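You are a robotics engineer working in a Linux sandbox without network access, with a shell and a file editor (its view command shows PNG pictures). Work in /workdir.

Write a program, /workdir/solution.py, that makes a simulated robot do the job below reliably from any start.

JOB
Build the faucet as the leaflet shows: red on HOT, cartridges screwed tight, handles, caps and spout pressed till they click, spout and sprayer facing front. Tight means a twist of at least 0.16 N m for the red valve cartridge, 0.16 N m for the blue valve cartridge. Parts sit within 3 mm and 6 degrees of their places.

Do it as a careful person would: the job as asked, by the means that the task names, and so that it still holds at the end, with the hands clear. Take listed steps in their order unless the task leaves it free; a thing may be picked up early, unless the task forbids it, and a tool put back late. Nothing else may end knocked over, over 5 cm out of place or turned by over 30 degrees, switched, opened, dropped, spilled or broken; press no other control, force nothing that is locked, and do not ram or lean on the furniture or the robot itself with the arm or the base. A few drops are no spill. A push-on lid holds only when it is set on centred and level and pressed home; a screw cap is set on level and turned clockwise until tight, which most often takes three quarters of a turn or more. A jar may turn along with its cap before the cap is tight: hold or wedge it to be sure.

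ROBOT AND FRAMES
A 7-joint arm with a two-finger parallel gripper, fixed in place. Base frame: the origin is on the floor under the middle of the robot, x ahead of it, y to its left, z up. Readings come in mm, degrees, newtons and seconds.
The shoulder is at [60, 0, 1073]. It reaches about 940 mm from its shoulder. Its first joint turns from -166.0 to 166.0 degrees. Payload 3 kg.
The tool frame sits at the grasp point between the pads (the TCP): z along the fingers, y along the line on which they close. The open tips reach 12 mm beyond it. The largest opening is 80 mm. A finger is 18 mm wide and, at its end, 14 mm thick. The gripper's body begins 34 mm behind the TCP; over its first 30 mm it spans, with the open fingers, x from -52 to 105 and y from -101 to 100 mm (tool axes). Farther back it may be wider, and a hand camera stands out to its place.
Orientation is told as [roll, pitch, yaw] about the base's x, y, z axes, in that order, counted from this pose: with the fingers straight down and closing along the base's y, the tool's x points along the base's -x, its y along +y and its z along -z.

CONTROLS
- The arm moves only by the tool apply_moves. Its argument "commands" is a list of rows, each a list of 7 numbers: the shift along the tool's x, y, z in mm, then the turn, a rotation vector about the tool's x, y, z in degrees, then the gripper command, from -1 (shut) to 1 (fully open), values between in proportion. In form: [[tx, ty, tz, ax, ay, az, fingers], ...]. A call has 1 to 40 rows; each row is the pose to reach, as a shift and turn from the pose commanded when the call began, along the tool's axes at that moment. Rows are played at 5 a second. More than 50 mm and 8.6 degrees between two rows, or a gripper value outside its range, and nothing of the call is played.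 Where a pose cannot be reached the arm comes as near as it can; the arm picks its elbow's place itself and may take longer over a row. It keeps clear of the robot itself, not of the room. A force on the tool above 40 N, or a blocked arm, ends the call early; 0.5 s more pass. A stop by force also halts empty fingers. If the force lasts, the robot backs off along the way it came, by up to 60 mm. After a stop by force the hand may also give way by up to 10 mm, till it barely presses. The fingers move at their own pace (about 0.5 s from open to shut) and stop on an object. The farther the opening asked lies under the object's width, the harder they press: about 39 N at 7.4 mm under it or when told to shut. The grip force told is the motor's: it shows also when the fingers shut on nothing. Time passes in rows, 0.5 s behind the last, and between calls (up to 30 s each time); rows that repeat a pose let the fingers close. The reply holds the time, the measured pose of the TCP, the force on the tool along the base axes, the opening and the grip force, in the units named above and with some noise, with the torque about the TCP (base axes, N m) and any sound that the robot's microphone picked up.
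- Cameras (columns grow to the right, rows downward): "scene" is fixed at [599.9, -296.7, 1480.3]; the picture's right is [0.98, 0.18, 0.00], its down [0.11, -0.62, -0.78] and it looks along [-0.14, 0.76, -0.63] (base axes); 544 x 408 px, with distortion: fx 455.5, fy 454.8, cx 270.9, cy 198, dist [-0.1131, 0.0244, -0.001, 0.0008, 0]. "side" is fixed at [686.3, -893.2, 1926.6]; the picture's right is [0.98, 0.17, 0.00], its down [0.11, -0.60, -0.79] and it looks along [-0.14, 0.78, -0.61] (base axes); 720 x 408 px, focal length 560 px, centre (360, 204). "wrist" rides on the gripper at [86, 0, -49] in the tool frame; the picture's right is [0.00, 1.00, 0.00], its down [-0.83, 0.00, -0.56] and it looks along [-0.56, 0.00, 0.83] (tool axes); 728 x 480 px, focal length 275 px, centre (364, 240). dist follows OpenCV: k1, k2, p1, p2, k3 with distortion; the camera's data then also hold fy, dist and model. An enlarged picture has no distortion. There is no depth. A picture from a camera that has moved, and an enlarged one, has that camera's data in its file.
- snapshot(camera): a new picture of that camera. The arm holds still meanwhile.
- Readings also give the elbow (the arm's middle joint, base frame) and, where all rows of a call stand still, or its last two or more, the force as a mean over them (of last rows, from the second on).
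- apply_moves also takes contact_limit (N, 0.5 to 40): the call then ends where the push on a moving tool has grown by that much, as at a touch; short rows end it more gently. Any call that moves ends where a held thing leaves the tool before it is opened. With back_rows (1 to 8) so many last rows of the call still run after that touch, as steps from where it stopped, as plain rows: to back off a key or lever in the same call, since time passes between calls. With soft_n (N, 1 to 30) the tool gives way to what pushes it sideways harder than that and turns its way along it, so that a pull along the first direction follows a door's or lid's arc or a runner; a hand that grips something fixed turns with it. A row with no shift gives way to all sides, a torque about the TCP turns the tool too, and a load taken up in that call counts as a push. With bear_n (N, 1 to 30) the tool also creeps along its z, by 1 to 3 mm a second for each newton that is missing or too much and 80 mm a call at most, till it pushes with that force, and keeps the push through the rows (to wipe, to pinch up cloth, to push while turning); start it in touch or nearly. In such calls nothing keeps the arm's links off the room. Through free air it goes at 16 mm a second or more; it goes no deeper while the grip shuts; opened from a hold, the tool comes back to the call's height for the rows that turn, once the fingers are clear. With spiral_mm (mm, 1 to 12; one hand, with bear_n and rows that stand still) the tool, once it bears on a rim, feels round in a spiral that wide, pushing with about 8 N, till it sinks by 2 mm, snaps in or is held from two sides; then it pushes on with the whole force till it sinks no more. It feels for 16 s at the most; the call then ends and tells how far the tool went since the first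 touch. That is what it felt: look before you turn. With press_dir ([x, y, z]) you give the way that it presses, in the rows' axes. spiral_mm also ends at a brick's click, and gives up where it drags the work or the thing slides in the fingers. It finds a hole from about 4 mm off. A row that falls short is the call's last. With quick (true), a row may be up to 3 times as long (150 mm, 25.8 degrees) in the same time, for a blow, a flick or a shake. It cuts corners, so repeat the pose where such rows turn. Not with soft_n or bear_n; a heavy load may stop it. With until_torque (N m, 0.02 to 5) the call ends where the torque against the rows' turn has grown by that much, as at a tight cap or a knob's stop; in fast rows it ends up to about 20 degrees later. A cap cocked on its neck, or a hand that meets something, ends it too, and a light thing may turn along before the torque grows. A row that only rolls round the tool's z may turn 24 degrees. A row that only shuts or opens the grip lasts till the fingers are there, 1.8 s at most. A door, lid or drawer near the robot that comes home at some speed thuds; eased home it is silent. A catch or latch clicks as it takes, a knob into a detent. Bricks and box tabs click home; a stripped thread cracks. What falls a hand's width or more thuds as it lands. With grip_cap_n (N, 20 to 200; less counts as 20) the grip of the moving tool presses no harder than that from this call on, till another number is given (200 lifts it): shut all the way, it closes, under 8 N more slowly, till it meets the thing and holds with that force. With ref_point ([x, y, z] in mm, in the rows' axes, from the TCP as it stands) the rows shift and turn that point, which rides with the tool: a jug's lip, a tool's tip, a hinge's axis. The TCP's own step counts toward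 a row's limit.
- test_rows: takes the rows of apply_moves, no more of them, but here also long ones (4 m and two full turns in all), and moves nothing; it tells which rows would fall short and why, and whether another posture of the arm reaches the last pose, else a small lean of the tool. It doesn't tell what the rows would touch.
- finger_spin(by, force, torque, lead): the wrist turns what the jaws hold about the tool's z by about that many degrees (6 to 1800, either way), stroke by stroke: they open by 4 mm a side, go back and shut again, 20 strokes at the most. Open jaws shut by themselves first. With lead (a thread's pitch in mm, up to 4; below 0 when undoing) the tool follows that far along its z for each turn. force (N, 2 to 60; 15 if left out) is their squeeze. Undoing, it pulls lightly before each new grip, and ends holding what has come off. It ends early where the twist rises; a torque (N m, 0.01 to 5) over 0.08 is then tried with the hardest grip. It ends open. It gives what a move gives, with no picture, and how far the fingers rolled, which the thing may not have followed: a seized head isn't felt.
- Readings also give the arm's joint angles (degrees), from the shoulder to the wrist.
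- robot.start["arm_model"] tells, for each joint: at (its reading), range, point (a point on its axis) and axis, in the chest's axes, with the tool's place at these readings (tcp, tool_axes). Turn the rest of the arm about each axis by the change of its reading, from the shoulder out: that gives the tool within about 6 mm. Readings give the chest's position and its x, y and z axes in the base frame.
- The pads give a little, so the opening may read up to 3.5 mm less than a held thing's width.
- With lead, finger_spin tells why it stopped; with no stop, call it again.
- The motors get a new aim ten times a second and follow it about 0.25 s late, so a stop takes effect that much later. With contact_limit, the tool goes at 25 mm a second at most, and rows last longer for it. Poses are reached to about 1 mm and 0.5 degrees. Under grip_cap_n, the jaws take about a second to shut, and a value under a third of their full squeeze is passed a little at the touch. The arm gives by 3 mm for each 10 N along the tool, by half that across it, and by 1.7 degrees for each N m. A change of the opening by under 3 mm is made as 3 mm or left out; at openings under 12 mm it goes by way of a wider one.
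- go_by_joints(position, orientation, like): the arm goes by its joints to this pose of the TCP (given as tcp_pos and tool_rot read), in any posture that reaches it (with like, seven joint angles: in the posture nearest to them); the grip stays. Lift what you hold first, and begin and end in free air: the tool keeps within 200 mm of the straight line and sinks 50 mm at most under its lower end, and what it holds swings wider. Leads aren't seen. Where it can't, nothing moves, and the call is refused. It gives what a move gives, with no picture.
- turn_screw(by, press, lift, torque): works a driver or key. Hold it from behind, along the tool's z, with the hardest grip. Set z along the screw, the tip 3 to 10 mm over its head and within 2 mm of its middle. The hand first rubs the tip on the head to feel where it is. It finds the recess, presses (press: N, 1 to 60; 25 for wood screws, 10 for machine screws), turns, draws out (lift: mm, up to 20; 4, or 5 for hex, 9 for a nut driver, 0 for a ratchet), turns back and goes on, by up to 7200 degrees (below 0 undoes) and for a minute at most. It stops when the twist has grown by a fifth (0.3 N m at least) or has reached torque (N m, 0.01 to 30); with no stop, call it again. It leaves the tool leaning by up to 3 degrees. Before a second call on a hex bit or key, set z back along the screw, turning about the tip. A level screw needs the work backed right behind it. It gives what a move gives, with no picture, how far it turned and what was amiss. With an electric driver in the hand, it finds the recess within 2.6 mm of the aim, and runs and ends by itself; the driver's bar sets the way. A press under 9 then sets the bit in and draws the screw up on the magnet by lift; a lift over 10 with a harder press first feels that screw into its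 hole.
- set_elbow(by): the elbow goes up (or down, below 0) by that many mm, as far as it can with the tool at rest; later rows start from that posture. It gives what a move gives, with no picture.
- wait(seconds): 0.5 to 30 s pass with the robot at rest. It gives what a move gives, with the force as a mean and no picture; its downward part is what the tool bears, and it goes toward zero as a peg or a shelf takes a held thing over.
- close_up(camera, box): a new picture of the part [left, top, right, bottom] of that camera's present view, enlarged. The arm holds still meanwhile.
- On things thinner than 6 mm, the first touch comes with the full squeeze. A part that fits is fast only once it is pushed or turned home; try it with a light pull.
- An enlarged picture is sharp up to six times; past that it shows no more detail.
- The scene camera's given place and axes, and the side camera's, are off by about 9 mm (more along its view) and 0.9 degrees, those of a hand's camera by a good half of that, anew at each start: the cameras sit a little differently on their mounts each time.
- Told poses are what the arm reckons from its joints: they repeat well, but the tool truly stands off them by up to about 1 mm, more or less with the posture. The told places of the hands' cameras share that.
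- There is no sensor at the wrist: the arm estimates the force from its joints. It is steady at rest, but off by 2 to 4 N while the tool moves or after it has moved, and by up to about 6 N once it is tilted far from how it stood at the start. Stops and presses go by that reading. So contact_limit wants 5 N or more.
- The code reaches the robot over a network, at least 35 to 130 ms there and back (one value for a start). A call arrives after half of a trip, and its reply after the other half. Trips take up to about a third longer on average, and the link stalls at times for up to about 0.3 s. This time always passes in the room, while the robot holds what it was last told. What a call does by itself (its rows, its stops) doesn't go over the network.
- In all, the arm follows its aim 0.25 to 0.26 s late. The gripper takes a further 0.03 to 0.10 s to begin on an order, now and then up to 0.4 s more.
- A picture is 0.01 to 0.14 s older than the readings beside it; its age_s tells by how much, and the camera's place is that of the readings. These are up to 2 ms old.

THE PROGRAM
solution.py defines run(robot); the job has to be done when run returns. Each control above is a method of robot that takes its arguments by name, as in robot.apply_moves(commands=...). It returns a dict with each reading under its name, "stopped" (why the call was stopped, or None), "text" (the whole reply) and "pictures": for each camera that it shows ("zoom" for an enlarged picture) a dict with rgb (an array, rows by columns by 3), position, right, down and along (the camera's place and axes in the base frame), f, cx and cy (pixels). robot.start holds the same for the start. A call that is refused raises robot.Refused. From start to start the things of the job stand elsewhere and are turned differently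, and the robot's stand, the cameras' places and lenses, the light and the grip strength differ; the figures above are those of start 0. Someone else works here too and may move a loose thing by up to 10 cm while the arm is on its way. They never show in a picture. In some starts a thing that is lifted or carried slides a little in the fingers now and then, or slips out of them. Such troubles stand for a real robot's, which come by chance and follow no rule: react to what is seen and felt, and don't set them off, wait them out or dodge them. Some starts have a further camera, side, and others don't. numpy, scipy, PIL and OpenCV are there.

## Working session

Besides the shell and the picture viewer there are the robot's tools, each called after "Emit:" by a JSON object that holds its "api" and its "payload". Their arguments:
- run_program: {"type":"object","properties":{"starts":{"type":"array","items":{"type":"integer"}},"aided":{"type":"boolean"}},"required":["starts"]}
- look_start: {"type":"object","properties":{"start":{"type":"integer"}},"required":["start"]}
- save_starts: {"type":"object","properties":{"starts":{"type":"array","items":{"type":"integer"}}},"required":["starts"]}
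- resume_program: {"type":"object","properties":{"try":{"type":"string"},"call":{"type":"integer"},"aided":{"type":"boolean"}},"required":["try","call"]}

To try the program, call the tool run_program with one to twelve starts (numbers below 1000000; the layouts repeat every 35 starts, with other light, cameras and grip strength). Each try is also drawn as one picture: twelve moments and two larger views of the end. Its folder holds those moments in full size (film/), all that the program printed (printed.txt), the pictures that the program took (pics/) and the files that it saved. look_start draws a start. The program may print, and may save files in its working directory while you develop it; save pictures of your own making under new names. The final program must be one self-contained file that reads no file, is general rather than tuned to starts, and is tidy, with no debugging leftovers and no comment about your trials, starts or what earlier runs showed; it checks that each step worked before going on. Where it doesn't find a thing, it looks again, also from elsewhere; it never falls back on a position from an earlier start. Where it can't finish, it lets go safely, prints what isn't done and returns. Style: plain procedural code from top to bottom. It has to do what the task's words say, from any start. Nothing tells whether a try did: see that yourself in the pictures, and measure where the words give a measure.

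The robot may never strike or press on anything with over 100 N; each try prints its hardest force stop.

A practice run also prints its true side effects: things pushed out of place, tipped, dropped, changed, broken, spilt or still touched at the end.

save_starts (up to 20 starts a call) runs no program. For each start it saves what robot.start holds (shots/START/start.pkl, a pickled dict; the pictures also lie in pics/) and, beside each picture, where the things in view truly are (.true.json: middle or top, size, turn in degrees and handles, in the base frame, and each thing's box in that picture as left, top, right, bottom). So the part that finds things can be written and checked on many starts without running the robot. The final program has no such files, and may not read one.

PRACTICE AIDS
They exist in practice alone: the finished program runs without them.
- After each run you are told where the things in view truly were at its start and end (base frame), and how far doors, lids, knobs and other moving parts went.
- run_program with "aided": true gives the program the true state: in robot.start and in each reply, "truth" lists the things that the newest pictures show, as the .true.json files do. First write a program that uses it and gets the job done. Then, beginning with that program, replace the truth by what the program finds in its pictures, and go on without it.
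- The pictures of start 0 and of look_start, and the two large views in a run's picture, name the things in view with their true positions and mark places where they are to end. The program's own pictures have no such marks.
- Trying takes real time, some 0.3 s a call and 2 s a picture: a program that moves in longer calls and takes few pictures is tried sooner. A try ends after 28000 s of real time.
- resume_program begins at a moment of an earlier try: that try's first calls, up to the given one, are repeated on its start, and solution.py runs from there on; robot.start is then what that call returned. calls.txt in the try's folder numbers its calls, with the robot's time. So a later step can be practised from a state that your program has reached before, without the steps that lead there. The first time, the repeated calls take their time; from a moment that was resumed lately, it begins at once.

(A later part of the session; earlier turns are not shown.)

```bash
cd /workdir; cat src/a_vision.py
```

```text
"""Builds the faucet kit: finds the parts with the hand camera, then fits them in the leaflet's order.

Lengths are in mm and angles in degrees. A pose is a pair (position, rotation matrix).
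"""
from contextlib import suppress
from itertools import product

import cv2
import numpy as np
from scipy.spatial.transform import Rotation


UP = np.array([0., 0., 1.])

# The tints of surfaces. A PLAIN one shows no edges of its own; a SEAM is where two solids run into each other.
DARK, RED, BLUE, BRASS, PLAIN, SEAM = range(6)


class Trouble(Exception):
    """A step did not come out as it should."""


class Lost(Exception):
    """A thing is nowhere to be seen."""


# ---------------------------------------------------------------- poses

def unit(v):
    return v / (np.linalg.norm(v, axis=-1, keepdims=True) + 1e-12)


def turn(vector):
    return Rotation.from_rotvec(np.array(vector, float), degrees=True).as_matrix()


def turn_of(rot):
    return Rotation.from_matrix(rot).as_rotvec(degrees=True)


def yawed(angle):
    return turn([0, 0, angle])


def angle_between(a, b):
    return np.degrees(np.arccos(np.clip(unit(a) @ unit(b), -1, 1)))


def swing(a, b):
    """The shortest turn that takes direction a to direction b."""
    axis = np.cross(a, b)
    return turn(angle_between(a, b) * unit(axis if axis.any() else np.cross(a, [1, 2, 3])))


def chain(a, b):
    return a[0] + a[1] @ b[0], a[1] @ b[1]


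def inverse(a):
    return -a[1].T @ a[0], a[1].T


def point_of(pose, point):
    return pose[0] + np.array(point, float) @ pose[1].T


def shifted(pose, by):
    return pose[0] + by, pose[1]


def apart(a, b):
    """The distance and the angle between two poses."""
    return np.linalg.norm(a[0] - b[0]), np.linalg.norm(turn_of(a[1].T @ b[1]))


# ---------------------------------------------------------------- shapes of the kit

def solid(profile, at=(0, 0, 0), axis=(0, 0, 1)):
    """A solid of revolution from rows (radius, height, tint of the stretch that follows)."""
    profile = np.array(profile, float)
    low = profile[:, 1].min() - 1
    fill = np.zeros((int((profile[:, 1].max() - low + 2) * 4), int((profile[:, 0].max() + 2) * 4)), np.uint8)
    cv2.fillPoly(fill, [np.round((profile[:, :2] - [0, low]) * 4).astype(np.int32)], 1)
    drums = [(z0, z1, max(r0, r1)) for (r0, z0, _), (r1, z1, _) in zip(profile, profile[1:]) if z1 > z0 + 0.5]
    return dict(profile=profile, at=np.array(at, float), axes=swing(UP, np.array(axis, float)).T, low=low, drums=drums,
                fill=cv2.erode(fill, np.ones((3, 3), np.uint8)))


def cartridge_shape(tint):
    return [solid([(0, 0, BRASS), (8, 0, BRASS), (8.75, 1, BRASS), (8.75, 14.1, BRASS), (13.45, 14.1, BRASS),
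                   (13.45, 25.9, tint), (13.3, 30.6, tint), (4.9, 30.8, BRASS), (4.9, 52.1, BRASS),
                   (3.9, 53.1, BRASS), (0, 53.1, BRASS)])]


def handle_shape(tint):
    return [solid([(0, 0, DARK), (13.6, 0, DARK), (13.6, 0.7, tint), (13.6, 7.3, DARK), (22.1, 14.4, DARK),
                   (22.1, 26.8, DARK), (18.5, 31.4, DARK), (16.5, 31.4, tint), (12.4, 31.4, DARK),
                   (4.1, 31.4, BRASS), (4.1, 38, BRASS), (3.1, 39, BRASS), (0, 39, BRASS)])]


def cap_shape(tint):
    return [solid([(0, 0, tint), (9.5, 0, tint), (9.5, 11.1, tint), (8.8, 12.1, tint), (7.2, 12.9, tint),
                   (4.2, 13.7, tint), (0, 14, tint)])]


def cover_shape():
    return [solid([(0, 0, DARK), (23.9, 0, DARK), (23.9, 2.5, DARK), (21.45, 6.6, DARK), (21.45, 28.2, DARK),
                   (17.8, 36.3, DARK), (0, 36.3, DARK)])]


def collar_shape():
    return [solid([(0, 0, DARK), (21.9, 0, DARK), (21.9, 17.8, DARK), (0, 17.8, DARK)])]


def arc_point(angle):
    """A point on the middle line of the spout's bend, 0 at the stem and 180 at the nozzle."""
    return np.array([0, 58 * np.cos(np.radians(angle)) - 58, 151 + 58 * np.sin(np.radians(angle))])


def spout_shape():
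    stem = solid([(0, 0, DARK), (14.8, 0, DARK), (14.8, 50.7, DARK), (10.1, 54.7, DARK), (10.1, 151, SEAM),
                  (0, 151, SEAM)])
    nozzle = solid([(0, 113, DARK), (12.2, 113, DARK), (12.2, 137, DARK), (10.1, 137, DARK), (10.1, 151, SEAM),
                    (0, 151, SEAM)], (0, -116, 0))
    bend = []
    for angle in range(0, 180, 15):
        chord = arc_point(angle + 15) - arc_point(angle)
        length = np.linalg.norm(chord)
        profile = [(0, 0, SEAM), (10.1, 0, DARK), (10.1, length, SEAM), (0, length, SEAM)]
        bend.append(solid(profile, arc_point(angle), chord))
    return [stem, nozzle] + bend


def sprayer_shape():
    shaft = solid([(0, 0, DARK), (9.4, 0, DARK), (10.4, 1, DARK), (10.4, 25.7, DARK), (14.7, 25.7, DARK),
                   (14.7, 30.9, DARK), (12.3, 34.7, DARK), (12.9, 102.7, DARK), (10.7, 106.8, DARK), (0, 106.8, DARK)])
    head = solid([(0, 0, DARK), (10.6, 0, DARK), (14.3, 30.3, DARK), (12, 30.3, PLAIN), (0, 30.3, PLAIN)],
                 (0, 2.3, 101.9), (0, -0.962, -0.272))
    return [shaft, head]


def seat_solid(x):
    return solid([(0, 36.3, PLAIN), (13.7, 36.3, BRASS), (13.7, 49.8, BRASS), (13, 50.5, BRASS), (10.4, 50.5, BRASS),
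                  (9.7, 49.8, PLAIN), (9.7, 37.3, PLAIN), (0, 37.3, PLAIN)], (x, 0, 0))


def dot_solid(x, tint):
    return solid([(0, 21.3, PLAIN), (6, 21.3, PLAIN), (6, 22.3, PLAIN), (4.9, 22.3, tint), (0, 22.3, tint)],
                 (x, -41.8, 0))


# The body's frame: origin under the middle of its slab, x from HOT to the sprayer's holder, y to its back.
HOT, POST, COLD, HOLDER = -135, -35, 65, 140
BODY = [seat_solid(HOT), seat_solid(COLD),
        solid([(0, 36.3, PLAIN), (7.7, 36.3, BRASS), (7.7, 78.7, BRASS), (6.7, 79.7, BRASS), (0, 79.7, BRASS)],
              (POST, 0, 0)),
        solid([(0, 22.3, DARK), (18.8, 22.3, DARK), (18.8, 47.3, DARK), (18.1, 48, DARK), (0, 48, DARK)],
              (HOLDER, 0, 0)),
        dot_solid(-166, RED), dot_solid(34, BLUE)]
DECK = [solid([(0, 22.3, DARK), (31, 22.3, DARK), (31, 36.3, DARK), (0, 36.3, DARK)], (x, 0, 0))
        for x in range(HOT, COLD + 1, 25)]


def inside(piece, points):
    q = (points - piece['at']) @ piece['axes'].T
    row = np.clip((q[..., 2] - piece['low']) * 4 + 0.5, 0, piece['fill'].shape[0] - 1).astype(int)
    column = np.minimum(np.hypot(q[..., 0], q[..., 1]) * 4 + 0.5, piece['fill'].shape[1] - 1).astype(int)
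    return piece['fill'][row, column] > 0


def skin(shape, inset=0.0, around=8, spacing=12):
    """Points just under a shape's surface, with their tints, but for those that a later solid encloses."""
    rows = np.zeros((0, 4))
    for piece in shape:
        rows = rows[~inside(piece, rows[:, :3])]
        for (r0, z0, tint), (r1, z1, _) in zip(piece['profile'], piece['profile'][1:]):
            length = np.hypot(r1 - r0, z1 - z0)
            for share in np.linspace(0, 1, 2 + int(length / spacing)) if length > 1.5 else []:
                r = max(0, r0 + share * (r1 - r0) - inset * (z1 - z0) / length)
                z = z0 + share * (z1 - z0) + inset * (r1 - r0) / length
                a = np.arange(around) * 2 * np.pi / around
                ring = np.c_[r * np.cos(a), r * np.sin(a), z + 0 * a] @ piece['axes'] + piece['at']
                rows = np.vstack([rows, np.c_[ring, tint + 0 * a]])
    return np.unique(rows.round(1), axis=0)


def moved(shape, by):
    return [dict(piece, at=piece['at'] + by) for piece in shape]


def plain(shape):
    """The shape as something that hides edges and shows none."""
    return [dict(piece, profile=piece['profile'] * [1, 1, 0] + [0, 0, PLAIN]) for piece in shape]


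def make_kind(name, shape, middle, **facts):
    points = np.unique(skin(shape)[:, :3], axis=0)
    return dict(name=name, shape=shape, skin=points, middle=np.array(middle, float),
                size=np.linalg.norm(points - middle, axis=1).max(), **facts)


# rank: when it is searched for; middle: the point to grip; width: across it; stand: the depth of a tall part's stand.
# The heights are those of the part's foot over the kit board: hover to aim from, entry where it first meets its mate,
# rest where it slides to, home where it ends.
def cartridge(name, tint):
    return make_kind(name, cartridge_shape(tint), rank=2, round=True, middle=(0, 0, 24.5), width=27, stem=(43, 10),
                     hover=63, entry=50.5, rest=41, home=36.5, joint='thread')


def handle(name, tint):
    return make_kind(name, handle_shape(tint), rank=2, round=True, middle=(0, 0, 21), width=44,
                     hover=105, entry=89.6, rest=74, home=72.5, joint='click')


def cap(name, tint):
    return make_kind(name, cap_shape(tint), rank=3, round=True, middle=(0, 0, 6), width=19,
                     hover=123, entry=111.5, rest=106, home=104, joint='click')


COVER = make_kind('valve cover', cover_shape(), rank=4, round=True, middle=(0, 0, 19), width=43,
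                  hover=98, entry=67.5, rest=36.2, home=36.2, joint='loose')
COLLAR = make_kind('spout collar', collar_shape(), rank=4, round=True, middle=(0, 0, 9), width=44,
                   hover=94, entry=79.7, rest=36.2, home=36.2, joint='loose')
SPOUT = make_kind('spout', spout_shape(), rank=0, round=False, middle=(0, -40, 140), width=21,
                  hover=92, entry=79.7, rest=55.3, home=54, joint='click', stand=34)
SPRAYER = make_kind('sprayer', sprayer_shape(), rank=1, round=False, middle=(0, 0, 75), width=26,
                    hover=60, entry=48, rest=22.3, home=22.3, joint='loose', stand=20)

STEPS = [(cartridge('red cartridge', RED), HOT), (cartridge('blue cartridge', BLUE), COLD),
         (COVER, HOT), (COVER, COLD),
         (handle('red handle', RED), HOT), (handle('blue handle', BLUE), COLD),
         (cap('red cap', RED), HOT), (cap('blue cap', BLUE), COLD),
         (COLLAR, POST), (SPOUT, POST), (SPRAYER, HOLDER)]


# ---------------------------------------------------------------- fitting outlines to pictures

def make_view(picture, mount):
    """A picture split into tints. mount is the shared correction (shift, turn) of its camera's told pose."""
    rgb = picture['rgb'].astype(np.float32)
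    red, green, blue = np.log(rgb + 16).transpose(2, 0, 1)
    tints = np.dstack([-(red + green + blue) / 3, red - green, blue - red, green - blue])
    return dict(rgb=cv2.GaussianBlur(rgb, (0, 0), 0.6), tints=tints, blurred={}, clear=np.ones(red.shape, np.uint8),
                mount=mount, place=np.array(picture['position'], float), f=picture['f'],
                axes=np.array([picture['right'], picture['down'], picture['along']], float),
                middle=np.array([picture['cx'], picture['cy']]))


def camera(view):
    return view['place'] + view['mount'][:3] @ view['axes'], turn(view['mount'][3:]) @ view['axes']


def project(view, points):
    eye, axes = camera(view)
    q = (points - eye) @ axes.T
    depth = np.maximum(q[..., 2], 1.0)
    return q[..., :2] / depth[..., None] * view['f'] + view['middle'], depth


def in_sight(view, pixels):
    height, width = view['clear'].shape
    shown = (pixels > 3).all(-1) & (pixels < [width - 4, height - 4]).all(-1)
    shown[shown] = view['clear'][pixels[shown][:, 1].astype(int), pixels[shown][:, 0].astype(int)] > 0
    return shown


def screened(view, groups):
    """The view without what lies behind groups of balls (x, y, z, radius)."""
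    clear = view['clear'].copy()
    ring = np.array([yawed(angle)[:2, 0] for angle in range(0, 360, 30)])
    for balls in groups:
        pixels, depth = project(view, balls[:, :3])
        if depth.min() > 20:
            corners = pixels[:, None] + ring * (balls[:, 3] * view['f'] / depth + 2)[:, None, None]
            cv2.fillConvexPoly(clear, cv2.convexHull(corners.reshape(-1, 2).astype(np.int32)), 0)
    return dict(view, clear=clear)


def behind(view, things):
    """The view without what the things hide."""
    groups = [point_of(thing['pose'], skin([piece], spacing=99)[:, :3])
              for thing in things for piece in thing['kind']['shape']]
    return screened(view, [np.c_[points, np.full(len(points), 2)] for points in groups])


def solid_edges(piece, eye):
    """Rows (point, direction along the edge, direction off the surface, tint) of a solid's rims and silhouettes."""
    eye = piece['axes'] @ (eye - piece['at'])
    corners, tint = piece['profile'][:, :2], piece['profile'][:-1, 2]
    runs = np.diff(corners, axis=0)
    lengths = np.linalg.norm(runs, axis=1)
    runs = runs / lengths[:, None]
    normals = runs[:, ::-1] * [1, -1]
    distance, bearing = np.hypot(eye[0], eye[1]), np.arctan2(eye[1], eye[0])
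    rows = []
    for i, (r, z) in enumerate(corners[:-1]):
        if i and r > 0 and SEAM not in tint[i - 1:i + 1]:
            a = np.linspace(0, 2 * np.pi, int(28 + 1.5 * round(r)), endpoint=False)
            c, s, o = np.cos(a), np.sin(a), np.zeros_like(a)
            facing = [normals[k, 0] * (distance * np.cos(a - bearing) - r) + normals[k, 1] * (eye[2] - z) > 0
                      for k in (i - 1, i)]
            convex = runs[i - 1] @ normals[i] > 0
            for k, sign in ((0, 1), (1, -1)):
                out, up = sign * runs[i - 1 + k]
                own, other = tint[i - 1 + k], tint[i - k]
                shows = facing[k] & np.where(facing[1 - k], own != other and (own != DARK or other == PLAIN), convex)
                rows.append(np.array([r * c, r * s, z + o, -s, c, o, out * c, out * s, up + o, own + o]).T[shows])
        if normals[i, 0] > 0.3 and lengths[i] > 1.9:
            count = max(1, int(lengths[i] / 2 + 0.3))
            rs, zs = (corners[i] + np.outer((np.arange(count) + 0.5) / count * lengths[i], runs[i])).T
            cosine = (rs - normals[i, 1] * (eye[2] - zs) / normals[i, 0]) / distance
            for sign in (1, -1):
                a = bearing + sign * np.arccos(np.clip(cosine, -1, 1))
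                c, s, o = np.cos(a), np.sin(a), np.zeros_like(a)
                along, off = ([out * c, out * s, up + o] for out, up in (runs[i], normals[i]))
                rows.append(np.array([rs * c, rs * s, zs, *along, *off, tint[i] + o]).T[abs(cosine) < 1])
    rows = np.vstack(rows)
    rows[:, :9] = (rows[:, :9].reshape(-1, 3, 3) @ piece['axes']).reshape(-1, 9)
    rows[:, :3] += piece['at']
    return rows[rows[:, 9] < PLAIN]


def hidden(shape, points, eye):
    """Which points the shape hides from the eye."""
    steps = np.r_[np.arange(1, 12, 0.75), np.arange(12, 70, 2.5), np.arange(70, 240 if len(shape) > 12 else 0, 6)]
    rays = points[:, None] + unit(eye - points)[:, None] * steps[:, None]
    return np.any([inside(piece, rays).any(1) for piece in shape], 0)


def outline(shape, pose, view):
    """The shape's visible edge points with their pixels, outward directions, mm per pixel and tints."""
    eye = point_of(inverse(pose), camera(view)[0])
    rows = np.vstack([solid_edges(piece, eye) for piece in shape])
    rows = rows[in_sight(view, project(view, point_of(pose, rows[:, :3]))[0])]
    rows = rows[~hidden(shape, rows[:, :3], eye)]
    points = point_of(pose, rows[:, :3] + 0.05 * np.array([0 * rows[:, :3], rows[:, 3:6], rows[:, 6:9]]))
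    (pixels, along, off), depth = project(view, points)
    normals = unit(along - pixels)[:, ::-1] * [1, -1]
    normals *= np.sign((normals * (off - pixels)).sum(1))[:, None]
    return points[0], pixels, normals, depth[0] / view['f'], rows[:, 9].astype(int)


def sample(image, pixels, normals, offsets):
    at = (pixels[:, None] - 0.5 + normals[:, None] * offsets[..., None]).astype(np.float32)
    return cv2.remap(image, at[..., 0], at[..., 1], cv2.INTER_LINEAR, borderMode=cv2.BORDER_REPLICATE)


def find_edges(view, pixels, normals, tint, reach):
    """How many pixels along each normal the tint falls off, and how clearly."""
    step = max(0.7, reach / 10)
    level = int(round(np.log2(max(step, 1.0))))
    if level not in view['blurred']:
        view['blurred'][level] = cv2.GaussianBlur(view['tints'], (0, 0), 0.7 * 2 ** level)
    count = max(3, int(reach / step))
    offsets = np.arange(-count - 1, count + 2) * step
    each = np.arange(len(pixels))
    values = sample(view['blurred'][level], pixels, normals, np.r_[offsets[0] - step, offsets, offsets[-1] + step])
    drop = values[each, :-2, tint] - values[each, 2:, tint]
    drop = np.where(view.get('glossy', False) & (tint[:, None] == DARK), np.maximum(drop, -0.8 * drop), drop)
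    peak = (drop[:, 1:-1] >= drop[:, :-2]) & (drop[:, 1:-1] >= drop[:, 2:])
    merit = np.minimum(drop, 0.25 + 0.2 * drop)[:, 1:-1] * peak * np.exp(-0.7 * (offsets[1:-1] / offsets[-2]) ** 2)
    best = merit.argmax(1) + 1
    shift = offsets[best]
    # Blur shifts an edge in the logarithmic tints, so its exact place is taken from the plain colours.
    for _ in range(2):
        colours = sample(view['rgb'], pixels, normals, shift[:, None] + np.linspace(-2, 2, 9))
        contrast = colours[:, 0] - colours[:, -1]
        share = ((colours - colours[:, -1:]) * contrast[:, None]).sum(2) / ((contrast ** 2).sum(1)[:, None] + 1)
        shift = shift + 0.5 * (np.clip(share, 0, 1).sum(1) - 4.5)
    return shift, np.clip((drop[each, best] - 0.03) / 0.12, 0, 1) * (merit.max(1) > 0)


def fit(shape, pose, views, slack, reaches, pivot=(0, 0, 0), frame=np.eye(3), mount_slack=(0,) * 6):
    """Moves the pose till the shape's outline lies on the pictures' edges; gives it with the share that matches.

    slack is how unsure the pose is: three shifts and three turns about the pivot, along the frame's axes.
    With mount_slack the mount of the views' camera is fitted too.
    """
    slack = np.r_[slack, mount_slack] + 1e-9
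    pivot = np.array(pivot, float)
    centre, rot, gone, score = point_of(pose, pivot), pose[1], np.zeros(12), 0
    for reach in reaches:
        rows = []
        for view in views:
            points, pixels, normals, scale, tint = outline(shape, (centre - rot @ pivot, rot), view)
            if len(points) < 8:
                continue
            shift, trust = find_edges(view, pixels, normals, tint, reach / np.median(scale))
            eye, axes = camera(view)
            seen = np.c_[normals, -(normals * (pixels - view['middle'])).sum(1) / view['f']]
            push = seen @ axes
            rows.append(np.c_[push @ frame, np.radians(np.cross(points - centre, push) @ frame), -seen,
                              np.radians(np.cross((points - eye) @ axes.T, seen)), shift * scale, trust, scale])
        if not rows:
            return pose, 0
        rows = np.vstack(rows)
        slope, (miss, trust, scale) = rows[:, :12] * slack, rows[:, 12:].T
        step = np.zeros(12)
        for spread in (0.6, 0.6, 0.6, 0.3, 0.3, 0.3, 0.3):
            weight = 4 * trust / (1 + scale ** 2) / (1 + ((miss - slope @ step) / (reach * spread)) ** 2) ** 2
            step = np.linalg.solve((slope.T * weight) @ slope + np.eye(12), (slope.T * weight) @ miss - gone)
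        score = np.mean(trust * (abs(miss - slope @ step) < np.hypot(0.5, 0.6 * scale)))
        gone, step = gone + step, step * slack
        centre, rot = centre + frame @ step[:3], turn(frame @ step[3:6]) @ rot
        views[0]['mount'] += step[6:]
    return (centre - rot @ pivot, rot), score
```

```bash
cd /workdir; cat src/b_find.py; cat src/z_dev.py; cat dev/s.py dev/load.py dev/v.py
```

```text
# ---------------------------------------------------------------- finding things in a set of views

# The width and the height of a cell of the volume in which things are searched for.
CELL, LAYER = 4, 8


def marks(view, spread):
    """How surely each pixel or one near it is dark, red, blue or brass, and whether it is clear of the hand."""
    tints = cv2.GaussianBlur(view['tints'], (0, 0), 0.7)
    darkness = tints[..., DARK]
    ground = cv2.morphologyEx(cv2.medianBlur(darkness, 5), cv2.MORPH_OPEN, np.ones((61, 61), np.uint8))
    excess = tints - np.median(tints[darkness < np.percentile(darkness, 40)], 0)
    excess[..., DARK] = darkness - ground
    excess[..., RED] -= 0.7 * np.maximum(excess[..., BRASS], 0)
    sure = np.clip((excess - [0.35, 0.15, 0.2, 0.3]) / [0.4, 0.25, 0.25, 0.25], 0, 1)
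    sure = cv2.dilate(sure.astype(np.float32), np.ones((spread, spread), np.uint8))
    return sure * view['clear'][..., None], view['clear'].astype(np.float32)


def grid(frame, half_x, half_y, z):
    x, y = np.meshgrid(np.arange(-half_x, half_x, CELL), np.arange(-half_y, half_y, CELL), indexing='ij')
    return point_of(frame, np.dstack([x, y, z + 0 * x]))


def mosaic(views, images, points):
    """The mean over the views of what their (image, weight) pairs show at a grid of points."""
    total = count = 0
    for view, (image, weight) in zip(views, images):
        at = (project(view, points)[0] - 0.5).astype(np.float32)
        total = total + cv2.remap(image, at, None, cv2.INTER_LINEAR)
        count = count + cv2.remap(weight, at, None, cv2.INTER_LINEAR)[..., None]
    return total, count


def carve(views, frame, half_x, half_y, heights, spread=1):
    """A volume that tells for each cell how well the views agree on each tint there."""
    images = [marks(view, spread) for view in views]
    points = np.array([grid(frame, half_x, half_y, z) for z in heights])
    layers = [mosaic(views, images, layer) for layer in points]
    cells = np.array([(total / np.maximum(count, 2)) ** 2 for total, count in layers])
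    return dict(cells=cells, points=points, frame=frame, bottom=heights[0])


def search(volume, shape, stances, count):
    """The likeliest poses of a shape in the volume. A stance is a rotation with the height of the origin."""
    rows = skin(shape, 3, 4, 25)
    rows = rows[rows[:, 3] < PLAIN]
    tints = rows[:, 3].astype(int)
    shares = (1 / np.bincount(tints)[tints] / len(set(tints))).astype(np.float32)
    centre = rows[:, :3].mean(0) * [1, 1, 0] + [0, 0, (rows[:, 2].min() + rows[:, 2].max()) / 2]
    pad = int(np.linalg.norm(rows[:, :3] - centre, axis=1).max() / CELL) + 2
    cells = {tint: np.pad(volume['cells'][..., tint], ((0, 0), (pad, pad), (pad, pad))) for tint in set(tints)}
    layers, width, depth = volume['cells'].shape[:3]
    peaks = []
    for rot, height in stances:
        offsets = np.round(((rows[:, :3] - centre) @ rot.T)[:, :2] / CELL).astype(int) + pad
        heights = rows[:, :3] @ rot[2] + height - volume['bottom']
        levels = np.clip(np.round(heights / LAYER), 0, layers - 1).astype(int)
        score = sum(share * cells[tint][level, i:i + width, j:j + depth]
                    for share, tint, level, (i, j) in zip(shares, tints, levels, offsets))
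        score = cv2.GaussianBlur(score, (0, 0), 0.8)
        for _ in range(count):
            i, j = np.unravel_index(score.argmax(), score.shape)
            turned = volume['frame'][1] @ rot
            place = volume['points'][0, i, j] + UP * (height - volume['bottom']) - (turned @ centre) * [1, 1, 0]
            peaks.append((score[i, j], (place, turned), place + turned @ centre))
            score[max(0, i - 8):i + 9, max(0, j - 8):j + 9] = 0
    chosen = []
    for score, pose, middle in sorted(peaks, key=lambda peak: -peak[0]):
        alike = [angle_between(pose[1][:, 1], other[1][:, 1]) + angle_between(pose[1][:, 2], other[1][:, 2]) < 30
                 for other, near in chosen if np.linalg.norm(middle - near) < 25]
        if score > 0.1 and not any(alike) and len(alike) < 4 and len(chosen) < count:
            chosen.append((pose, middle))
    return [pose for pose, _ in chosen]


def find_body(views, frame, shape):
    """The pose of the faucet body, with what is built on it so far, or None."""
    volume = carve(views, frame, 520, 320, np.arange(-24, 132, LAYER), 7)
    deck = [solid([(0, 26, DARK), (28, 26, DARK), (28, 38, DARK), (0, 38, DARK)], (x, 0, 0)) for x in (-85, 15)]
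    stances = [(yawed(yaw), height) for yaw in range(0, 360, 4) for height in (-24, -12, 0, 12, 24)]
    guesses = search(volume, [piece for piece in shape if piece['at'][1] == 0] + deck, stances, 6)
    fits = [fit(shape, pose, views, (8, 8, 8, 0, 0, 3), (14, 10, 7, 5, 4), (0, 0, 40)) for pose in guesses]
    pose, score = max(fits, key=lambda found: found[1], default=(None, 0))
    return pose if score > 0.16 else None


def find_board(views, body):
    """The pose of the kit board's top: its grey rectangle on the warmer table, y away from the robot."""
    images = [((view['tints'] - np.median(view['tints'], (0, 1))) * view['clear'][..., None], view['clear'])
              for view in views]
    images = [(image.astype(np.float32), weight.astype(np.float32)) for image, weight in images]
    best = (-1, None)
    for yaw in np.arange(-40, 40, 1.5):
        frame = (body[0], yawed(bearing_of(body[0]) - 90 + yaw))
        points = grid(frame, 600, 340, -4)
        total, count = mosaic(views, images, points)
        grey = total[..., BLUE] / np.maximum(count[..., 0], 0.1)
        score = 0
        for axis, half, length in ((0, 420, 330), (1, 165, 840)):
            rise = np.clip(np.roll(grey, -2, axis) - np.roll(grey, 2, axis), -0.04, 0.04)
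            rise = cv2.blur(rise, (length // CELL, 1) if axis == 0 else (1, length // CELL)) * length
            score = score + np.roll(rise, half // CELL, axis) - np.roll(rise, -(half // CELL), axis)
        score[np.linalg.norm(points - body[0], axis=2) > 170] = -1
        if score.max() > best[0]:
            best = score.max(), (points[np.unravel_index(score.argmax(), score.shape)] + 4 * UP, frame[1])
    return best[1]


def stances_of(kind, way):
    """The ways in which a kind of part may stand upright, lie, or rest askew against something."""
    if way == 'upright':
        step, tilts, rolls = (360 if kind['round'] else 6), [0], [0]
    elif kind['round']:
        step, tilts, rolls = 30, ([90] if way == 'lying' else [45, 135]), [0]
    elif way == 'lying':
        step, tilts, rolls = 6, [90], [0, 180]
    elif kind is SPOUT:
        step, tilts, rolls = 12, [65, 78, 90, 105], [-20, 0, 20, 160, 180, 200]
    else:
        step, tilts, rolls = 15, [55, 73, 90, 107, 125], range(0, 360, 60)
    rots = [yawed(yaw) @ turn([0, tilt, 0]) @ yawed(roll)
            for yaw, tilt, roll in product(range(0, 360, step), tilts, rolls)]
    rots += [turn([180, 0, 0])] if kind['round'] and way == 'lying' else []
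    return [(rot, -(kind['skin'] @ rot[2]).min()) for rot in rots]


def nearest_views(views, point, count):
    seen = [view for view in views if in_sight(view, project(view, point[None])[0])[0]]
    return sorted(seen, key=lambda view: project(view, point)[1] / view['f'])[:count]


def refit(kind, pose, views, reaches):
    """Fits a loose part that may lean any way."""
    slack = (8, 8, 3, 3, 3, 10) if not kind['round'] and pose[1][2, 2] > 0.98 else (8, 8, 5, 12, 12, 12)
    return fit(kind['shape'], pose, views, slack, reaches, kind['middle'])


def middle_of(thing):
    return point_of(thing['pose'], thing['kind']['middle'])


def likely_poses(kind, volume, views, count, levels):
    """Fitted poses of a kind with their scores; the search ends once so many clear ones are found."""
    found, clear = [], []
    for way in ('upright', 'lying', 'askew') if len(levels) > 1 else ('upright', 'lying'):
        if len(clear) < count:
            stances = [(rot, height + level) for rot, height in stances_of(kind, way) for level in levels]
            for guess in search(volume, kind['shape'], stances, (4 if way == 'upright' else 10) + 2 * len(levels)):
                middle = point_of(guess, kind['middle'])
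                if len(clear) < count and all(np.linalg.norm(middle - other) > 22 for other in clear):
                    pose, score = refit(kind, guess, nearest_views(views, middle, 4), (12, 9, 6, 4, 3, 2.5))
                    score += 0.1 * (pose[1][2, 2] > 0.98)
                    if score > 0.35:
                        found.append((pose, score))
                    if score > 0.8:
                        clear.append(point_of(pose, kind['middle']))
    return found


def still_there(thing, views):
    kind, near = thing['kind'], nearest_views(views, middle_of(thing), 4)
    pose, score = fit(kind['shape'], thing['pose'], near, (2, 2, 2, 1, 1, 1), (4, 3, 2.5), kind['middle'])
    return score > 0.5 and max(apart(pose, thing['pose'])) < 4


def is_near(thing, others):
    return any(np.linalg.norm(middle_of(thing) - middle_of(other)) < 17 for other in others)


def find_parts(views, volume, wanted, kept, refuted, levels):
    """Things (kind and pose) for as many of the wanted kinds as the views show, beginning with the kept ones.

    levels are the heights over the board on which the things may rest.
    """
    things, missing = [], [kind['name'] for kind in wanted]
    for rank in range(-1, 5):
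        kinds = {kind['name']: kind for kind in wanted if kind['rank'] == rank and kind['name'] in missing}
        found = [dict(kind=kind, pose=pose, score=score, rise=50) for name, kind in kinds.items()
                 for pose, score in likely_poses(kind, volume, views, missing.count(name) + len(refuted), levels)]
        for thing in kept if rank < 0 else sorted(found, key=lambda each: -each['score']):
            barred = things + [other for other in refuted if other['kind'] is thing['kind']]
            if thing['kind']['name'] in missing and not is_near(thing, barred):
                things.append(thing)
                missing.remove(thing['kind']['name'])
                blank(volume, blocks_of(thing['kind']['shape'], thing['pose']))
    return things


def blank(volume, blocks):
    """Takes what the blocks explain out of the volume."""
    lit = volume['cells'].max(3) > 0.02
    lit[lit] = gaps(volume['points'][lit], blocks) < 7
    volume['cells'][lit] = 0
import time as _time, pickle as _pickle, traceback as _tb
_LOG = open('log.txt', 'w'); _N = [0]; _T0 = _time.process_time()
def log(*a):
    print(*a, file=_LOG); _LOG.flush()
def log_call(job, control, arguments):
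    r = job['reading']
    ex = [l for l in r['text'].split('\n') if l.split(':')[0] not in ('clock','tcp_pos','tool_rot','contact_force','torque','grip_width','finger_force','elbow','chest position','chest axes','joint angles','mean force',"joints allow a turn about the tool's z of", 'stopped')]
    m = postures(job['tool'][0][None], job['tool'][1][None])
    log('      .', control[:5], len(arguments.get('commands', [])), {k: v for k, v in arguments.items() if k not in ('commands', 'press_dir')} or '', 't', r['clock'], r['tcp_pos'], 'F', r['contact_force'], 'w', r['grip_width'],
        'j', np.round(r['joint angles']).astype(int), np.round([m[2][0], m[3][0], m[4][0]]).astype(int), r['stopped'] or '', ex or '')
def log_view(tag, shape, pose, views):
    ims = []
    for v in views:
        im = np.clip(v['rgb'] * 1.15, 0, 255).astype(np.uint8); im[v['clear'] == 0] //= np.array([1, 2, 1], np.uint8)
        pts, px, nr, mm, t = outline(shape, pose, v)
        if len(pts) >= 8:
            sh, tr = find_edges(v, px, nr, t, 1.5 / np.median(mm)); ok = (abs(sh * mm) < np.hypot(.5, .6 * mm)) & (tr > .5)
            for u, g in zip(px, ok): cv2.circle(im, tuple(np.round((u - .5) * 8).astype(int)), 16, (0, 255, 0) if g else (255, 0, 255), -1, cv2.LINE_AA, 3)
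        ims.append(cv2.resize(im, (486, 320), interpolation=cv2.INTER_AREA))
    _N[0] += 1; name = 'v%03d_%s.jpg' % (_N[0], tag)
    cv2.imwrite(name, np.hstack(ims)[..., ::-1]); return name
def log_fit(job, tag, thing, views, score, *more):
    name = log_view(tag, thing['kind']['shape'], thing['pose'], views)
    log('  ', name, thing['kind']['name'], 'score %.2f' % score, 'foot', thing['pose'][0].round(1), 'tilt %.1f' % angle_between(thing['pose'][1][:, 2], UP), *more)
def log_things(job):
    log('body', job['body'][0].round(1), turn_of(job['body'][1]).round(1), 'board', job['board'][0].round(), turn_of(job['board'][1]).round(1))
    for t in job['things']: log('  thing', t['kind']['name'], middle_of(t).round(), 'tilt %.0f' % angle_between(t['pose'][1][:, 2], UP), '%.2f' % t['score'])
def log_plan(thing, plan):
    g, site = plan['grasp']['pose'], plan['site']
    log('   PLAN', thing['kind']['name'], 'cost %.0f' % plan['cost'], 'grip', g[0].round(1), 'w%d' % plan['grasp']['width'], 'lean %.0f' % angle_between((thing['pose'][1] @ g[1])[:, 2], -UP), 'final' if site['final'] else 'stage %s %s' % (site['pose'][0].round(), turn_of(site['pose'][1]).round()))
_run = run
def run(robot):
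    try:
        _run(robot)
    except Exception:
        log(_tb.format_exc()); raise
    log('END cpu', round(_time.process_time() - _T0))
_plan_step = plan_step
def plan_step(job, thing, x, whim):
    _pickle.dump(dict(body=job['body'], board=job['board'], rear=job['rear'], built=len(job['built']), x=x, index=[t is thing for t in job['things']].index(True),
                      things=[dict(t, kind=t['kind']['name']) for t in job['things']]), open('state%03d.pkl' % _N[0], 'wb'))
    return _plan_step(job, thing, x, whim)
import sys,glob,re,os
# compact summary of runs
for a in sys.argv[1:]:
  for d in sorted(glob.glob('/workdir/runs/%s_start*'%a.zfill(3) if a.isdigit() else '/workdir/runs/'+a),key=lambda d:int(d.split('start')[1])):
    if not os.path.exists(d+'/log.txt'): print(d,'no log'); continue
    L=open(d+'/log.txt').read().split('\n'); out=[]; step='init'; t=0; ev=[]
    def flush():
        if ev: out.append('  [%s] '%step+' | '.join(ev))
    for i,l in enumerate(L):
        s=l.strip()
        if s.startswith('====='): flush(); ev=[]; w=s.split(); step=' '.join(w[1:-1])+' L%d'%(i+1)
        elif s.startswith('.'):
            m=re.search(r' t ([\d.]+) ',s); t=m.group(1) if m else t
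            for k in ('thud','crack','out of reach','blocked'):
                if k in s and not (k=='out of reach' and 'set_e' in s): ev.append(k.upper())
        elif s.startswith('TROUBLE'): ev.append('!! '+s[8:75])
        elif s.startswith(('SWING','room')): ev.append(s[:40])
        elif s.startswith('PLAN'):
            m=re.search(r'cost (\S+) .* lean (\d+) (\w+)',s)
            if float(m.group(1))>110 or m.group(3)!='final' or int(m.group(2))>25: ev.append('plan %s c%s lean%s %s'%(s.split(' cost')[0][5:],*m.groups()))
        elif s.startswith('hold moved'):
            a_,b_=map(float,re.findall(r'[\d.]+',s))
            if a_>3.5 or b_>4: ev.append('hold %.1f/%.1f'%(a_,b_))
        elif s.startswith('v') and ' score ' in s:
            sc=float(re.search(r'score (\S+)',s).group(1)); tl=float(re.search(r'tilt (\S+)',s).group(1))
            if sc<0.42 or ('inspect' in s and tl>6): ev.append('%s %.2f t%.0f'%(s.split('.')[0],sc,tl))
        elif s.startswith('sunk'):
            if float(s.split()[2])>2.5: ev.append(s[:4]+s[7:].replace(' of ','/'))
        elif s.startswith('borne') and float(s.split()[2])>2.5: ev.append(s)
        elif s.startswith('body ') and 'stays' not in s and not step=='init': ev.append('SURVEY')
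        elif s.startswith('body stays') and float(s.split()[2])<0.3: ev.append(s)
        elif s.startswith('calibrate') and float(re.search(r'\] ([\d.]+)',s).group(1))<0.5: ev.append(s)
        elif s.startswith('scene') and float(s.split()[1])<0.4: ev.append(s[:10])
        elif s.startswith(('Traceback','File')) or 'Error' in s: ev.append(s[:110])
    flush()
    print(os.path.basename(d),'t',t,L[-2] if len(L)>1 else '',open(d+'/printed.txt').read().strip()[:200]); print('\n'.join(o[:900] for o in out)) if out else None
import glob, pickle, sys, os
src=''.join(open(f).read()+'\n\n' for f in sorted(glob.glob('/workdir/src/[a-f]_*.py')))
def log(*a): print(*a)
exec(src)
KINDS={k['name']:k for k,_ in STEPS}
def state(run,n):
    s=pickle.load(open(glob.glob('/workdir/runs/%s/state%03d.pkl'%(run,n))[0],'rb'))
    job=dict(body=s['body'],board=s['board'],rear=s['rear'],built=STEPS[:s['built']],held=None,things=[dict(t,kind=KINDS[t['kind']]) for t in s['things']])
    return job,job['things'][s['index']],s['x']
def show(p):
    if 'grasp' not in p: return 'none'
    g=p['grasp']['pose']
    return 'cost %.0f w%d grip %s lean-in-part %.0f '%(p['cost'],p['grasp']['width'],g[0].round(1),angle_between(g[1][:,2],-UP))+(('swing %d'%p['angle']) if 'angle' in p else 'final' if p['site']['final'] else 'stage %s axis %s'%(p['site']['pose'][0].round(),p['site']['pose'][1][:,2].round(2)))
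import json,re
from PIL import Image
def mount_of(run):
    l=[l for l in open(glob.glob('/workdir/runs/%s/log.txt'%run)[0]) if l.startswith('calibrate')][-1]
    return np.array([float(x) for x in l.split('[')[-1].split(']')[0].split()])
def saved_pic(run,n):
    f=glob.glob('/workdir/runs/%s/pics/%03d_*.json'%(run,n)); f=[x for x in f if 'true' not in x][0]; j=json.load(open(f)); j['rgb']=np.array(Image.open(f[:-5]+'.png').convert('RGB')); return j
def saved_view(run,n,width=80):
    v=make_view(saved_pic(run,n),mount_of(run)); w=saved_pic(run,n)
    eye=(np.array([86.,0,-49]),np.array([[0,1,0],[-.83,0,-.56],[-.56,0,.83]]).T)
    return v
import sys,glob,cv2,numpy as np
d=glob.glob('/workdir/runs/%s'%sys.argv[1])[0]; ims=[]
ns=[n for a in sys.argv[2:] for n in (range(int(a.split('-')[0]),int(a.split('-')[1])+1) if '-' in a else [int(a)])]
for n in ns:
    f=glob.glob(d+'/v%03d_*'%n)[0]; im=cv2.imread(f)
    for i in range(0,im.shape[1],486):
        t=im[:,i:i+486].copy(); cv2.putText(t,f.split('/')[-1][:-4],(5,20),0,.7,(0,255,255),2); ims.append(t)
c=3 if len(ims)<=9 else 4
ims+=[ims[0]*0]*(-len(ims)%c)
m=np.vstack([np.hstack(ims[i:i+c]) for i in range(0,len(ims),c)])
cv2.imwrite('/tmp/m.png',m if c==3 else cv2.resize(m,None,fx=.8,fy=.8,interpolation=cv2.INTER_AREA))
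```

```bash
cd /workdir; grep -v '^      \.' runs/029_start52/log.txt | sed -n 1,110p | cut -c1-200; echo ------; grep -v '^      \.' runs/029_start54/log.txt | awk '/===== spout collar/,/===== spout -35/' | cut -c1-200
```

```text
calibrate [468.7 539.4 752.1] 0.72 [ 0.36  0.49 -2.91  0.27  0.68  0.11]
body [468.7 539.4 752.1] [  0.    0.  -45.5] board [440. 517. 752.] [  0.    0.  -45.6]
  thing spout [249. 814. 889.] tilt 2 0.88
  thing sprayer [750. 339. 826.] tilt 3 0.60
  thing blue cartridge [666. 396. 777.] tilt 2 0.70
  thing red cartridge [330. 738. 777.] tilt 1 0.68
  thing red handle [222. 613. 773.] tilt 2 0.63
  thing blue handle [537. 291. 773.] tilt 2 0.56
  thing red cap [254. 573. 760.] tilt 6 0.99
  thing blue cap [459. 349. 760.] tilt 2 0.92
  thing spout collar [346. 445. 761.] tilt 8 0.91
  thing valve cover [576. 588. 771.] tilt 3 0.82
  thing valve cover [632. 214. 770.] tilt 2 0.80
scene 0.87 [-0.6 -7.9 -0.2 -0.7  0.5 -0.4]
===== red cartridge -135 57.2
   v001_inspect.jpg red cartridge score 0.74 foot [328.8 738.7 752.4] tilt 0.0 [ 0. -0.  1.]
   PLAN red cartridge cost 26 grip [-0.7 -0.2 30. ] w27 lean 8 final
   v002_confirm.jpg red cartridge score 0.77 foot [328.9 738.8 752. ] tilt 0.6
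   v003_confirm.jpg red cartridge score 0.68 foot [328.8 739.  751.7] tilt 0.8
   hold moved [1.6 0.7]
   v004_hold.jpg red cartridge score 0.75 foot [328.6 739.8 800.7] tilt 0.5
   placing cost 7.0 lean 8
TROUBLE the red cartridge slipped out of the fingers
body [468.7 539.4 752.1] [  0.    0.  -45.5] board [440. 517. 752.] [  0.    0.  -45.6]
  thing spout [249. 814. 889.] tilt 2 0.88
  thing sprayer [750. 339. 826.] tilt 3 0.60
  thing blue cartridge [666. 396. 777.] tilt 2 0.70
  thing red cap [254. 573. 760.] tilt 6 0.99
  thing blue cap [459. 349. 760.] tilt 2 0.92
  thing spout collar [346. 445. 761.] tilt 8 0.91
  thing valve cover [576. 588. 771.] tilt 3 0.82
  thing valve cover [632. 214. 770.] tilt 2 0.80
  thing red cartridge [283. 717. 766.] tilt 90 0.66
  thing red handle [222. 613. 773.] tilt 1 0.61
  thing blue handle [538. 291. 773.] tilt 1 0.60
   elbow aside -74
   v005_inspect.jpg red cartridge score 0.77 foot [301.2 701.2 766. ] tilt 90.4 [-0.78  0.63 -0.01]
   PLAN red cartridge cost 228 grip [-5.5  0.  24.5] w27 lean 0 stage [449. 418. 766.] [-127.    0.  127.]
   v006_confirm.jpg red cartridge score 0.89 foot [300.9 701.2 766.2] tilt 90.3
   v007_confirm.jpg red cartridge score 0.67 foot [301.  701.2 765.9] tilt 89.9
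   hold moved [1.2 0.9]
   v008_hold.jpg red cartridge score 0.64 foot [300.1 701.6 815.8] tilt 89.6
   placing cost 22.0 lean 1
   v009_inspect.jpg red cartridge score 0.80 foot [450.3 418.2 766. ] tilt 90.3 [-1.    0.   -0.01]
   PLAN red cartridge cost 118 grip [-5.1  0.  26.6] w27 lean 23 final
   v010_confirm.jpg red cartridge score 0.77 foot [450.9 418.5 765.5] tilt 90.3
   v011_confirm.jpg red cartridge score 0.62 foot [451.1 418.3 765.9] tilt 90.7
   hold moved [1.8 0.4]
   v012_hold.jpg red cartridge score 0.52 foot [451.3 419.  815.4] tilt 91.1
   placing cost 46.0 lean 68
   site moved [-0.02  0.58  0.  ] 0.94
   hold moved [1.2 0.9]
   v014_hold.jpg red cartridge score 0.72 foot [374.  634.5 829.8] tilt 0.6
   aim 14.9 0.6 48.0
   site moved [-0.06 -0.25  0.  ] 1.0
   hold moved [0.4 0.1]
   v016_hold.jpg red cartridge score 0.72 foot [373.6 636.5 816.1] tilt 0.2
   aim 1.1 0.2 49.0
   miss [ 0.1 -0. ]
   sunk to -0.3 of 9.5
   v017_seated.jpg red cartridge score 0.65 foot [374.1 635.7 792.6] tilt 0.3 [ 0.3 -0.2 -0.5] [-0.1  0.2 -0. ]
   v018_seated.jpg red cartridge score 0.69 foot [373.9 635.7 787.5] tilt 0.9 [ 0.2 -0.4 -1.1] [-0.6 -0.7  0. ]
===== blue cartridge 65 345.9
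   elbow aside -79
   v019_inspect.jpg blue cartridge score 0.83 foot [665.9 396.6 752.1] tilt 0.0 [0. 0. 1.]
   PLAN blue cartridge cost 21 grip [ 0.  0. 35.] w27 lean 0 final
   elbow aside 65
   v020_confirm.jpg blue cartridge score 0.83 foot [665.6 396.8 751.8] tilt 0.5
   v021_confirm.jpg blue cartridge score 0.84 foot [665.7 396.9 751.9] tilt 0.8
   hold moved [0.5 0.2]
   v022_hold.jpg blue cartridge score 0.87 foot [665.9 396.8 802. ] tilt 0.6
   placing cost 2.0 lean 0
TROUBLE the blue cartridge slipped out of the fingers
   elbow aside -85
body [468.6 539.8 752.1] [  0.    0.  -45.5] board [440. 517. 752.] [  0.    0.  -45.6]
  thing spout [249. 814. 889.] tilt 2 0.88
  thing sprayer [750. 339. 826.] tilt 3 0.60
  thing red cap [254. 573. 760.] tilt 6 0.99
  thing blue cap [459. 349. 760.] tilt 2 0.92
  thing spout collar [346. 445. 761.] tilt 8 0.91
  thing valve cover [576. 588. 771.] tilt 3 0.82
  thing valve cover [632. 214. 770.] tilt 2 0.80
  thing red handle [222. 613. 773.] tilt 1 0.61
  thing blue handle [538. 292. 772.] tilt 2 0.58
  thing blue cartridge [623. 416. 769.] tilt 66 0.58
   v023_inspect.jpg blue cartridge score 0.88 foot [644.7 407.9 759.9] tilt 66.7 [-0.85  0.34  0.4 ]
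   PLAN blue cartridge cost 106 grip [-6.1  1.6 29.4] w27 lean 19 final
   elbow aside 93
   v024_confirm.jpg blue cartridge score 0.36 foot [645.3 408.5 759.7] tilt 66.4
   v025_confirm.jpg blue cartridge score 0.07 foot [645.6 407.7 760.1] tilt 66.5
TROUBLE the blue cartridge is no longer where it was seen
body [468.6 539.8 752.1] [  0.    0.  -45.5] board [440. 517. 752.] [  0.    0.  -45.6]
  thing spout [249. 814. 889.] tilt 2 0.88
  thing sprayer [750. 339. 826.] tilt 3 0.60
  thing red cap [254. 573. 760.] tilt 6 0.99
  thing blue cap [459. 349. 760.] tilt 2 0.92
  thing spout collar [346. 445. 761.] tilt 8 0.91
  thing valve cover [576. 588. 771.] tilt 3 0.82
  thing valve cover [632. 214. 770.] tilt 2 0.80
  thing red handle [222. 613. 773.] tilt 1 0.61
  thing blue cartridge [624. 416. 770.] tilt 67 0.58
  thing blue handle [538. 292. 772.] tilt 3 0.58
   v026_inspect.jpg blue cartridge score 0.86 foot [644.5 408.1 759.7] tilt 66.4 [-0.85  0.34  0.4 ]
   PLAN blue cartridge cost 125 grip [-4.6  1.2 27.2] w27 lean 15 final
   v027_confirm.jpg blue cartridge score 0.70 foot [645.1 408.  759.6] tilt 66.6
   v028_confirm.jpg blue cartridge score 0.09 foot [644.6 409.2 759.6] tilt 66.4
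TROUBLE the blue cartridge is no longer where it was seen
body [468.6 539.8 752.1] [  0.    0.  -45.5] board [440. 517. 752.] [  0.    0.  -45.6]
  thing spout [249. 814. 889.] tilt 2 0.88
  thing sprayer [750. 339. 826.] tilt 3 0.60
------
===== spout collar -35 613.7
   v075_inspect.jpg spout collar score 0.89 foot [ 270.  -335.4  751.6] tilt 0.9 [0.01 0.01 1.  ]
   PLAN spout collar cost 65 grip [ 1.4  0.  19.4] w44 lean 7 final
   v076_confirm.jpg spout collar score 0.81 foot [ 265.6 -339.   751.1] tilt 0.4
TROUBLE the spout collar is no longer where it was seen
body [ 415.8 -500.5  751.4] [  -0.   -0. -142.] board [ 313. -447.  751.] [  -0.    -0.  -133.6]
  thing spout [ 611. -246.  890.] tilt 3 0.88
  thing sprayer [ 147. -758.  826.] tilt 5 0.66
  thing spout collar [ 429. -666.  798.] tilt 130 0.67
   v077_inspect.jpg spout collar score 0.53 foot [ 438.8 -676.2  794.4] tilt 131.6 [-0.5   0.56 -0.66]
   PLAN spout collar cost 320 grip [ 2.5  0.7 10.5] w44 lean 17 stage [  15. -624.  773.] [-127.    0.  127.]
   v078_confirm.jpg spout collar score 0.44 foot [ 431.6 -666.8  782.1] tilt 45.4
TROUBLE the hand was stopped: stopped in row 3: the force on the tool changed by as much as was asked; the commanded pose now lies on the row's line, as far along as the tool got
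body [ 415.8 -500.5  751.4] [  -0.   -0. -142.] board [ 313. -447.  751.] [  -0.    -0.  -133.6]
  thing spout [ 611. -246.  890.] tilt 3 0.88
  thing sprayer [ 147. -758.  826.] tilt 5 0.66
  thing spout collar [ 220. -374.  760.] tilt 2 0.96
   v079_inspect.jpg spout collar score 0.78 foot [ 219.3 -374.1  751.3] tilt 0.0 [-0.  0.  1.]
   PLAN spout collar cost 75 grip [ 2.6 -0.7 19.1] w44 lean 15 final
   v080_confirm.jpg spout collar score 0.97 foot [ 219.5 -373.   750.9] tilt 0.5
   v081_confirm.jpg spout collar score 0.71 foot [ 219.7 -373.3  751.5] tilt 0.4
   hold moved [0.6 0.9]
   v082_hold.jpg spout collar score 0.72 foot [ 219.2 -374.7  802. ] tilt 0.9
   placing cost 34.0 lean 16
TROUBLE the spout collar slipped out of the fingers
   elbow aside 93
body [ 415.8 -500.5  751.4] [  -0.   -0. -142.] board [ 313. -447.  751.] [  -0.    -0.  -133.6]
  thing spout [ 611. -246.  890.] tilt 3 0.88
  thing sprayer [ 147. -758.  826.] tilt 5 0.66
  thing spout collar [ 220. -376.  760.] tilt 3 1.03
   v083_inspect.jpg spout collar score 0.78 foot [ 219.9 -375.   751.6] tilt 0.0 [-0.  0.  1.]
   PLAN spout collar cost 74 grip [ 1.3 -0.4 19.4] w44 lean 8 final
   v084_confirm.jpg spout collar score 0.94 foot [ 220.1 -374.   751.1] tilt 0.4
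   v085_confirm.jpg spout collar score 0.83 foot [ 220.4 -374.3  751.3] tilt 0.5
TROUBLE the spout collar slipped out of the fingers
   elbow aside 82
body [ 415.8 -500.5  751.4] [  -0.   -0. -142.] board [ 313. -447.  751.] [  -0.    -0.  -133.6]
  thing spout [ 611. -246.  890.] tilt 3 0.88
  thing sprayer [ 147. -758.  826.] tilt 5 0.66
  thing spout collar [ 220. -376.  760.] tilt 3 1.02
   v086_inspect.jpg spout collar score 0.79 foot [ 219.6 -376.   751.3] tilt 0.0 [-0.  0.  1.]
   PLAN spout collar cost 96 grip [ 1.  -1.8 16.7] w44 lean 15 final
   v087_confirm.jpg spout collar score 0.69 foot [ 219.3 -375.7  750.6] tilt 0.4
   v088_confirm.jpg spout collar score 0.77 foot [ 219.2 -376.1  750.9] tilt 0.1
TROUBLE the spout collar slipped out of the fingers
   elbow aside -72
body [ 415.8 -500.5  751.4] [  -0.   -0. -142.] board [ 313. -447.  751.] [  -0.    -0.  -133.6]
  thing spout [ 611. -246.  890.] tilt 3 0.88
  thing sprayer [ 147. -758.  826.] tilt 5 0.66
  thing spout collar [ 221. -377.  760.] tilt 2 1.02
   v089_inspect.jpg spout collar score 0.84 foot [ 220.3 -376.8  751.5] tilt 0.0 [-0.  0.  1.]
   PLAN spout collar cost 83 grip [ 2.7 -0.  19.1] w44 lean 15 final
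   v090_confirm.jpg spout collar score 0.94 foot [ 220.4 -375.9  751.2] tilt 0.7
   v091_confirm.jpg spout collar score 0.57 foot [ 220.7 -375.8  751.6] tilt 0.6
   hold moved [0.3 0.4]
   v092_hold.jpg spout collar score 0.61 foot [ 220.8 -376.2  801.1] tilt 0.1
   placing cost 31.0 lean 15
   elbow aside 67
   site moved [-0.21  0.84  0.  ] 0.83
   hold moved [1.  0.5]
   v094_hold.jpg spout collar score 0.87 foot [ 442.3 -480.7  858.9] tilt 0.6
   aim 13.6 0.6 30.0
   site moved [0.03 0.18 0.  ] 0.81
   hold moved [0.7 0.1]
   v096_hold.jpg spout collar score 0.79 foot [ 443.8 -478.3  845.7] tilt 0.3
   aim 0.7 0.3 30.0
   miss [-0.5  0.1]
   sunk to 0.1 of 43.5
   v097_seated.jpg spout collar score 0.55 foot [ 443.4 -478.2  787.4] tilt 0.4 [-0.   0.3 -0.2] [ 0.1 -0.4 -0. ]
===== spout -35 930.3
```

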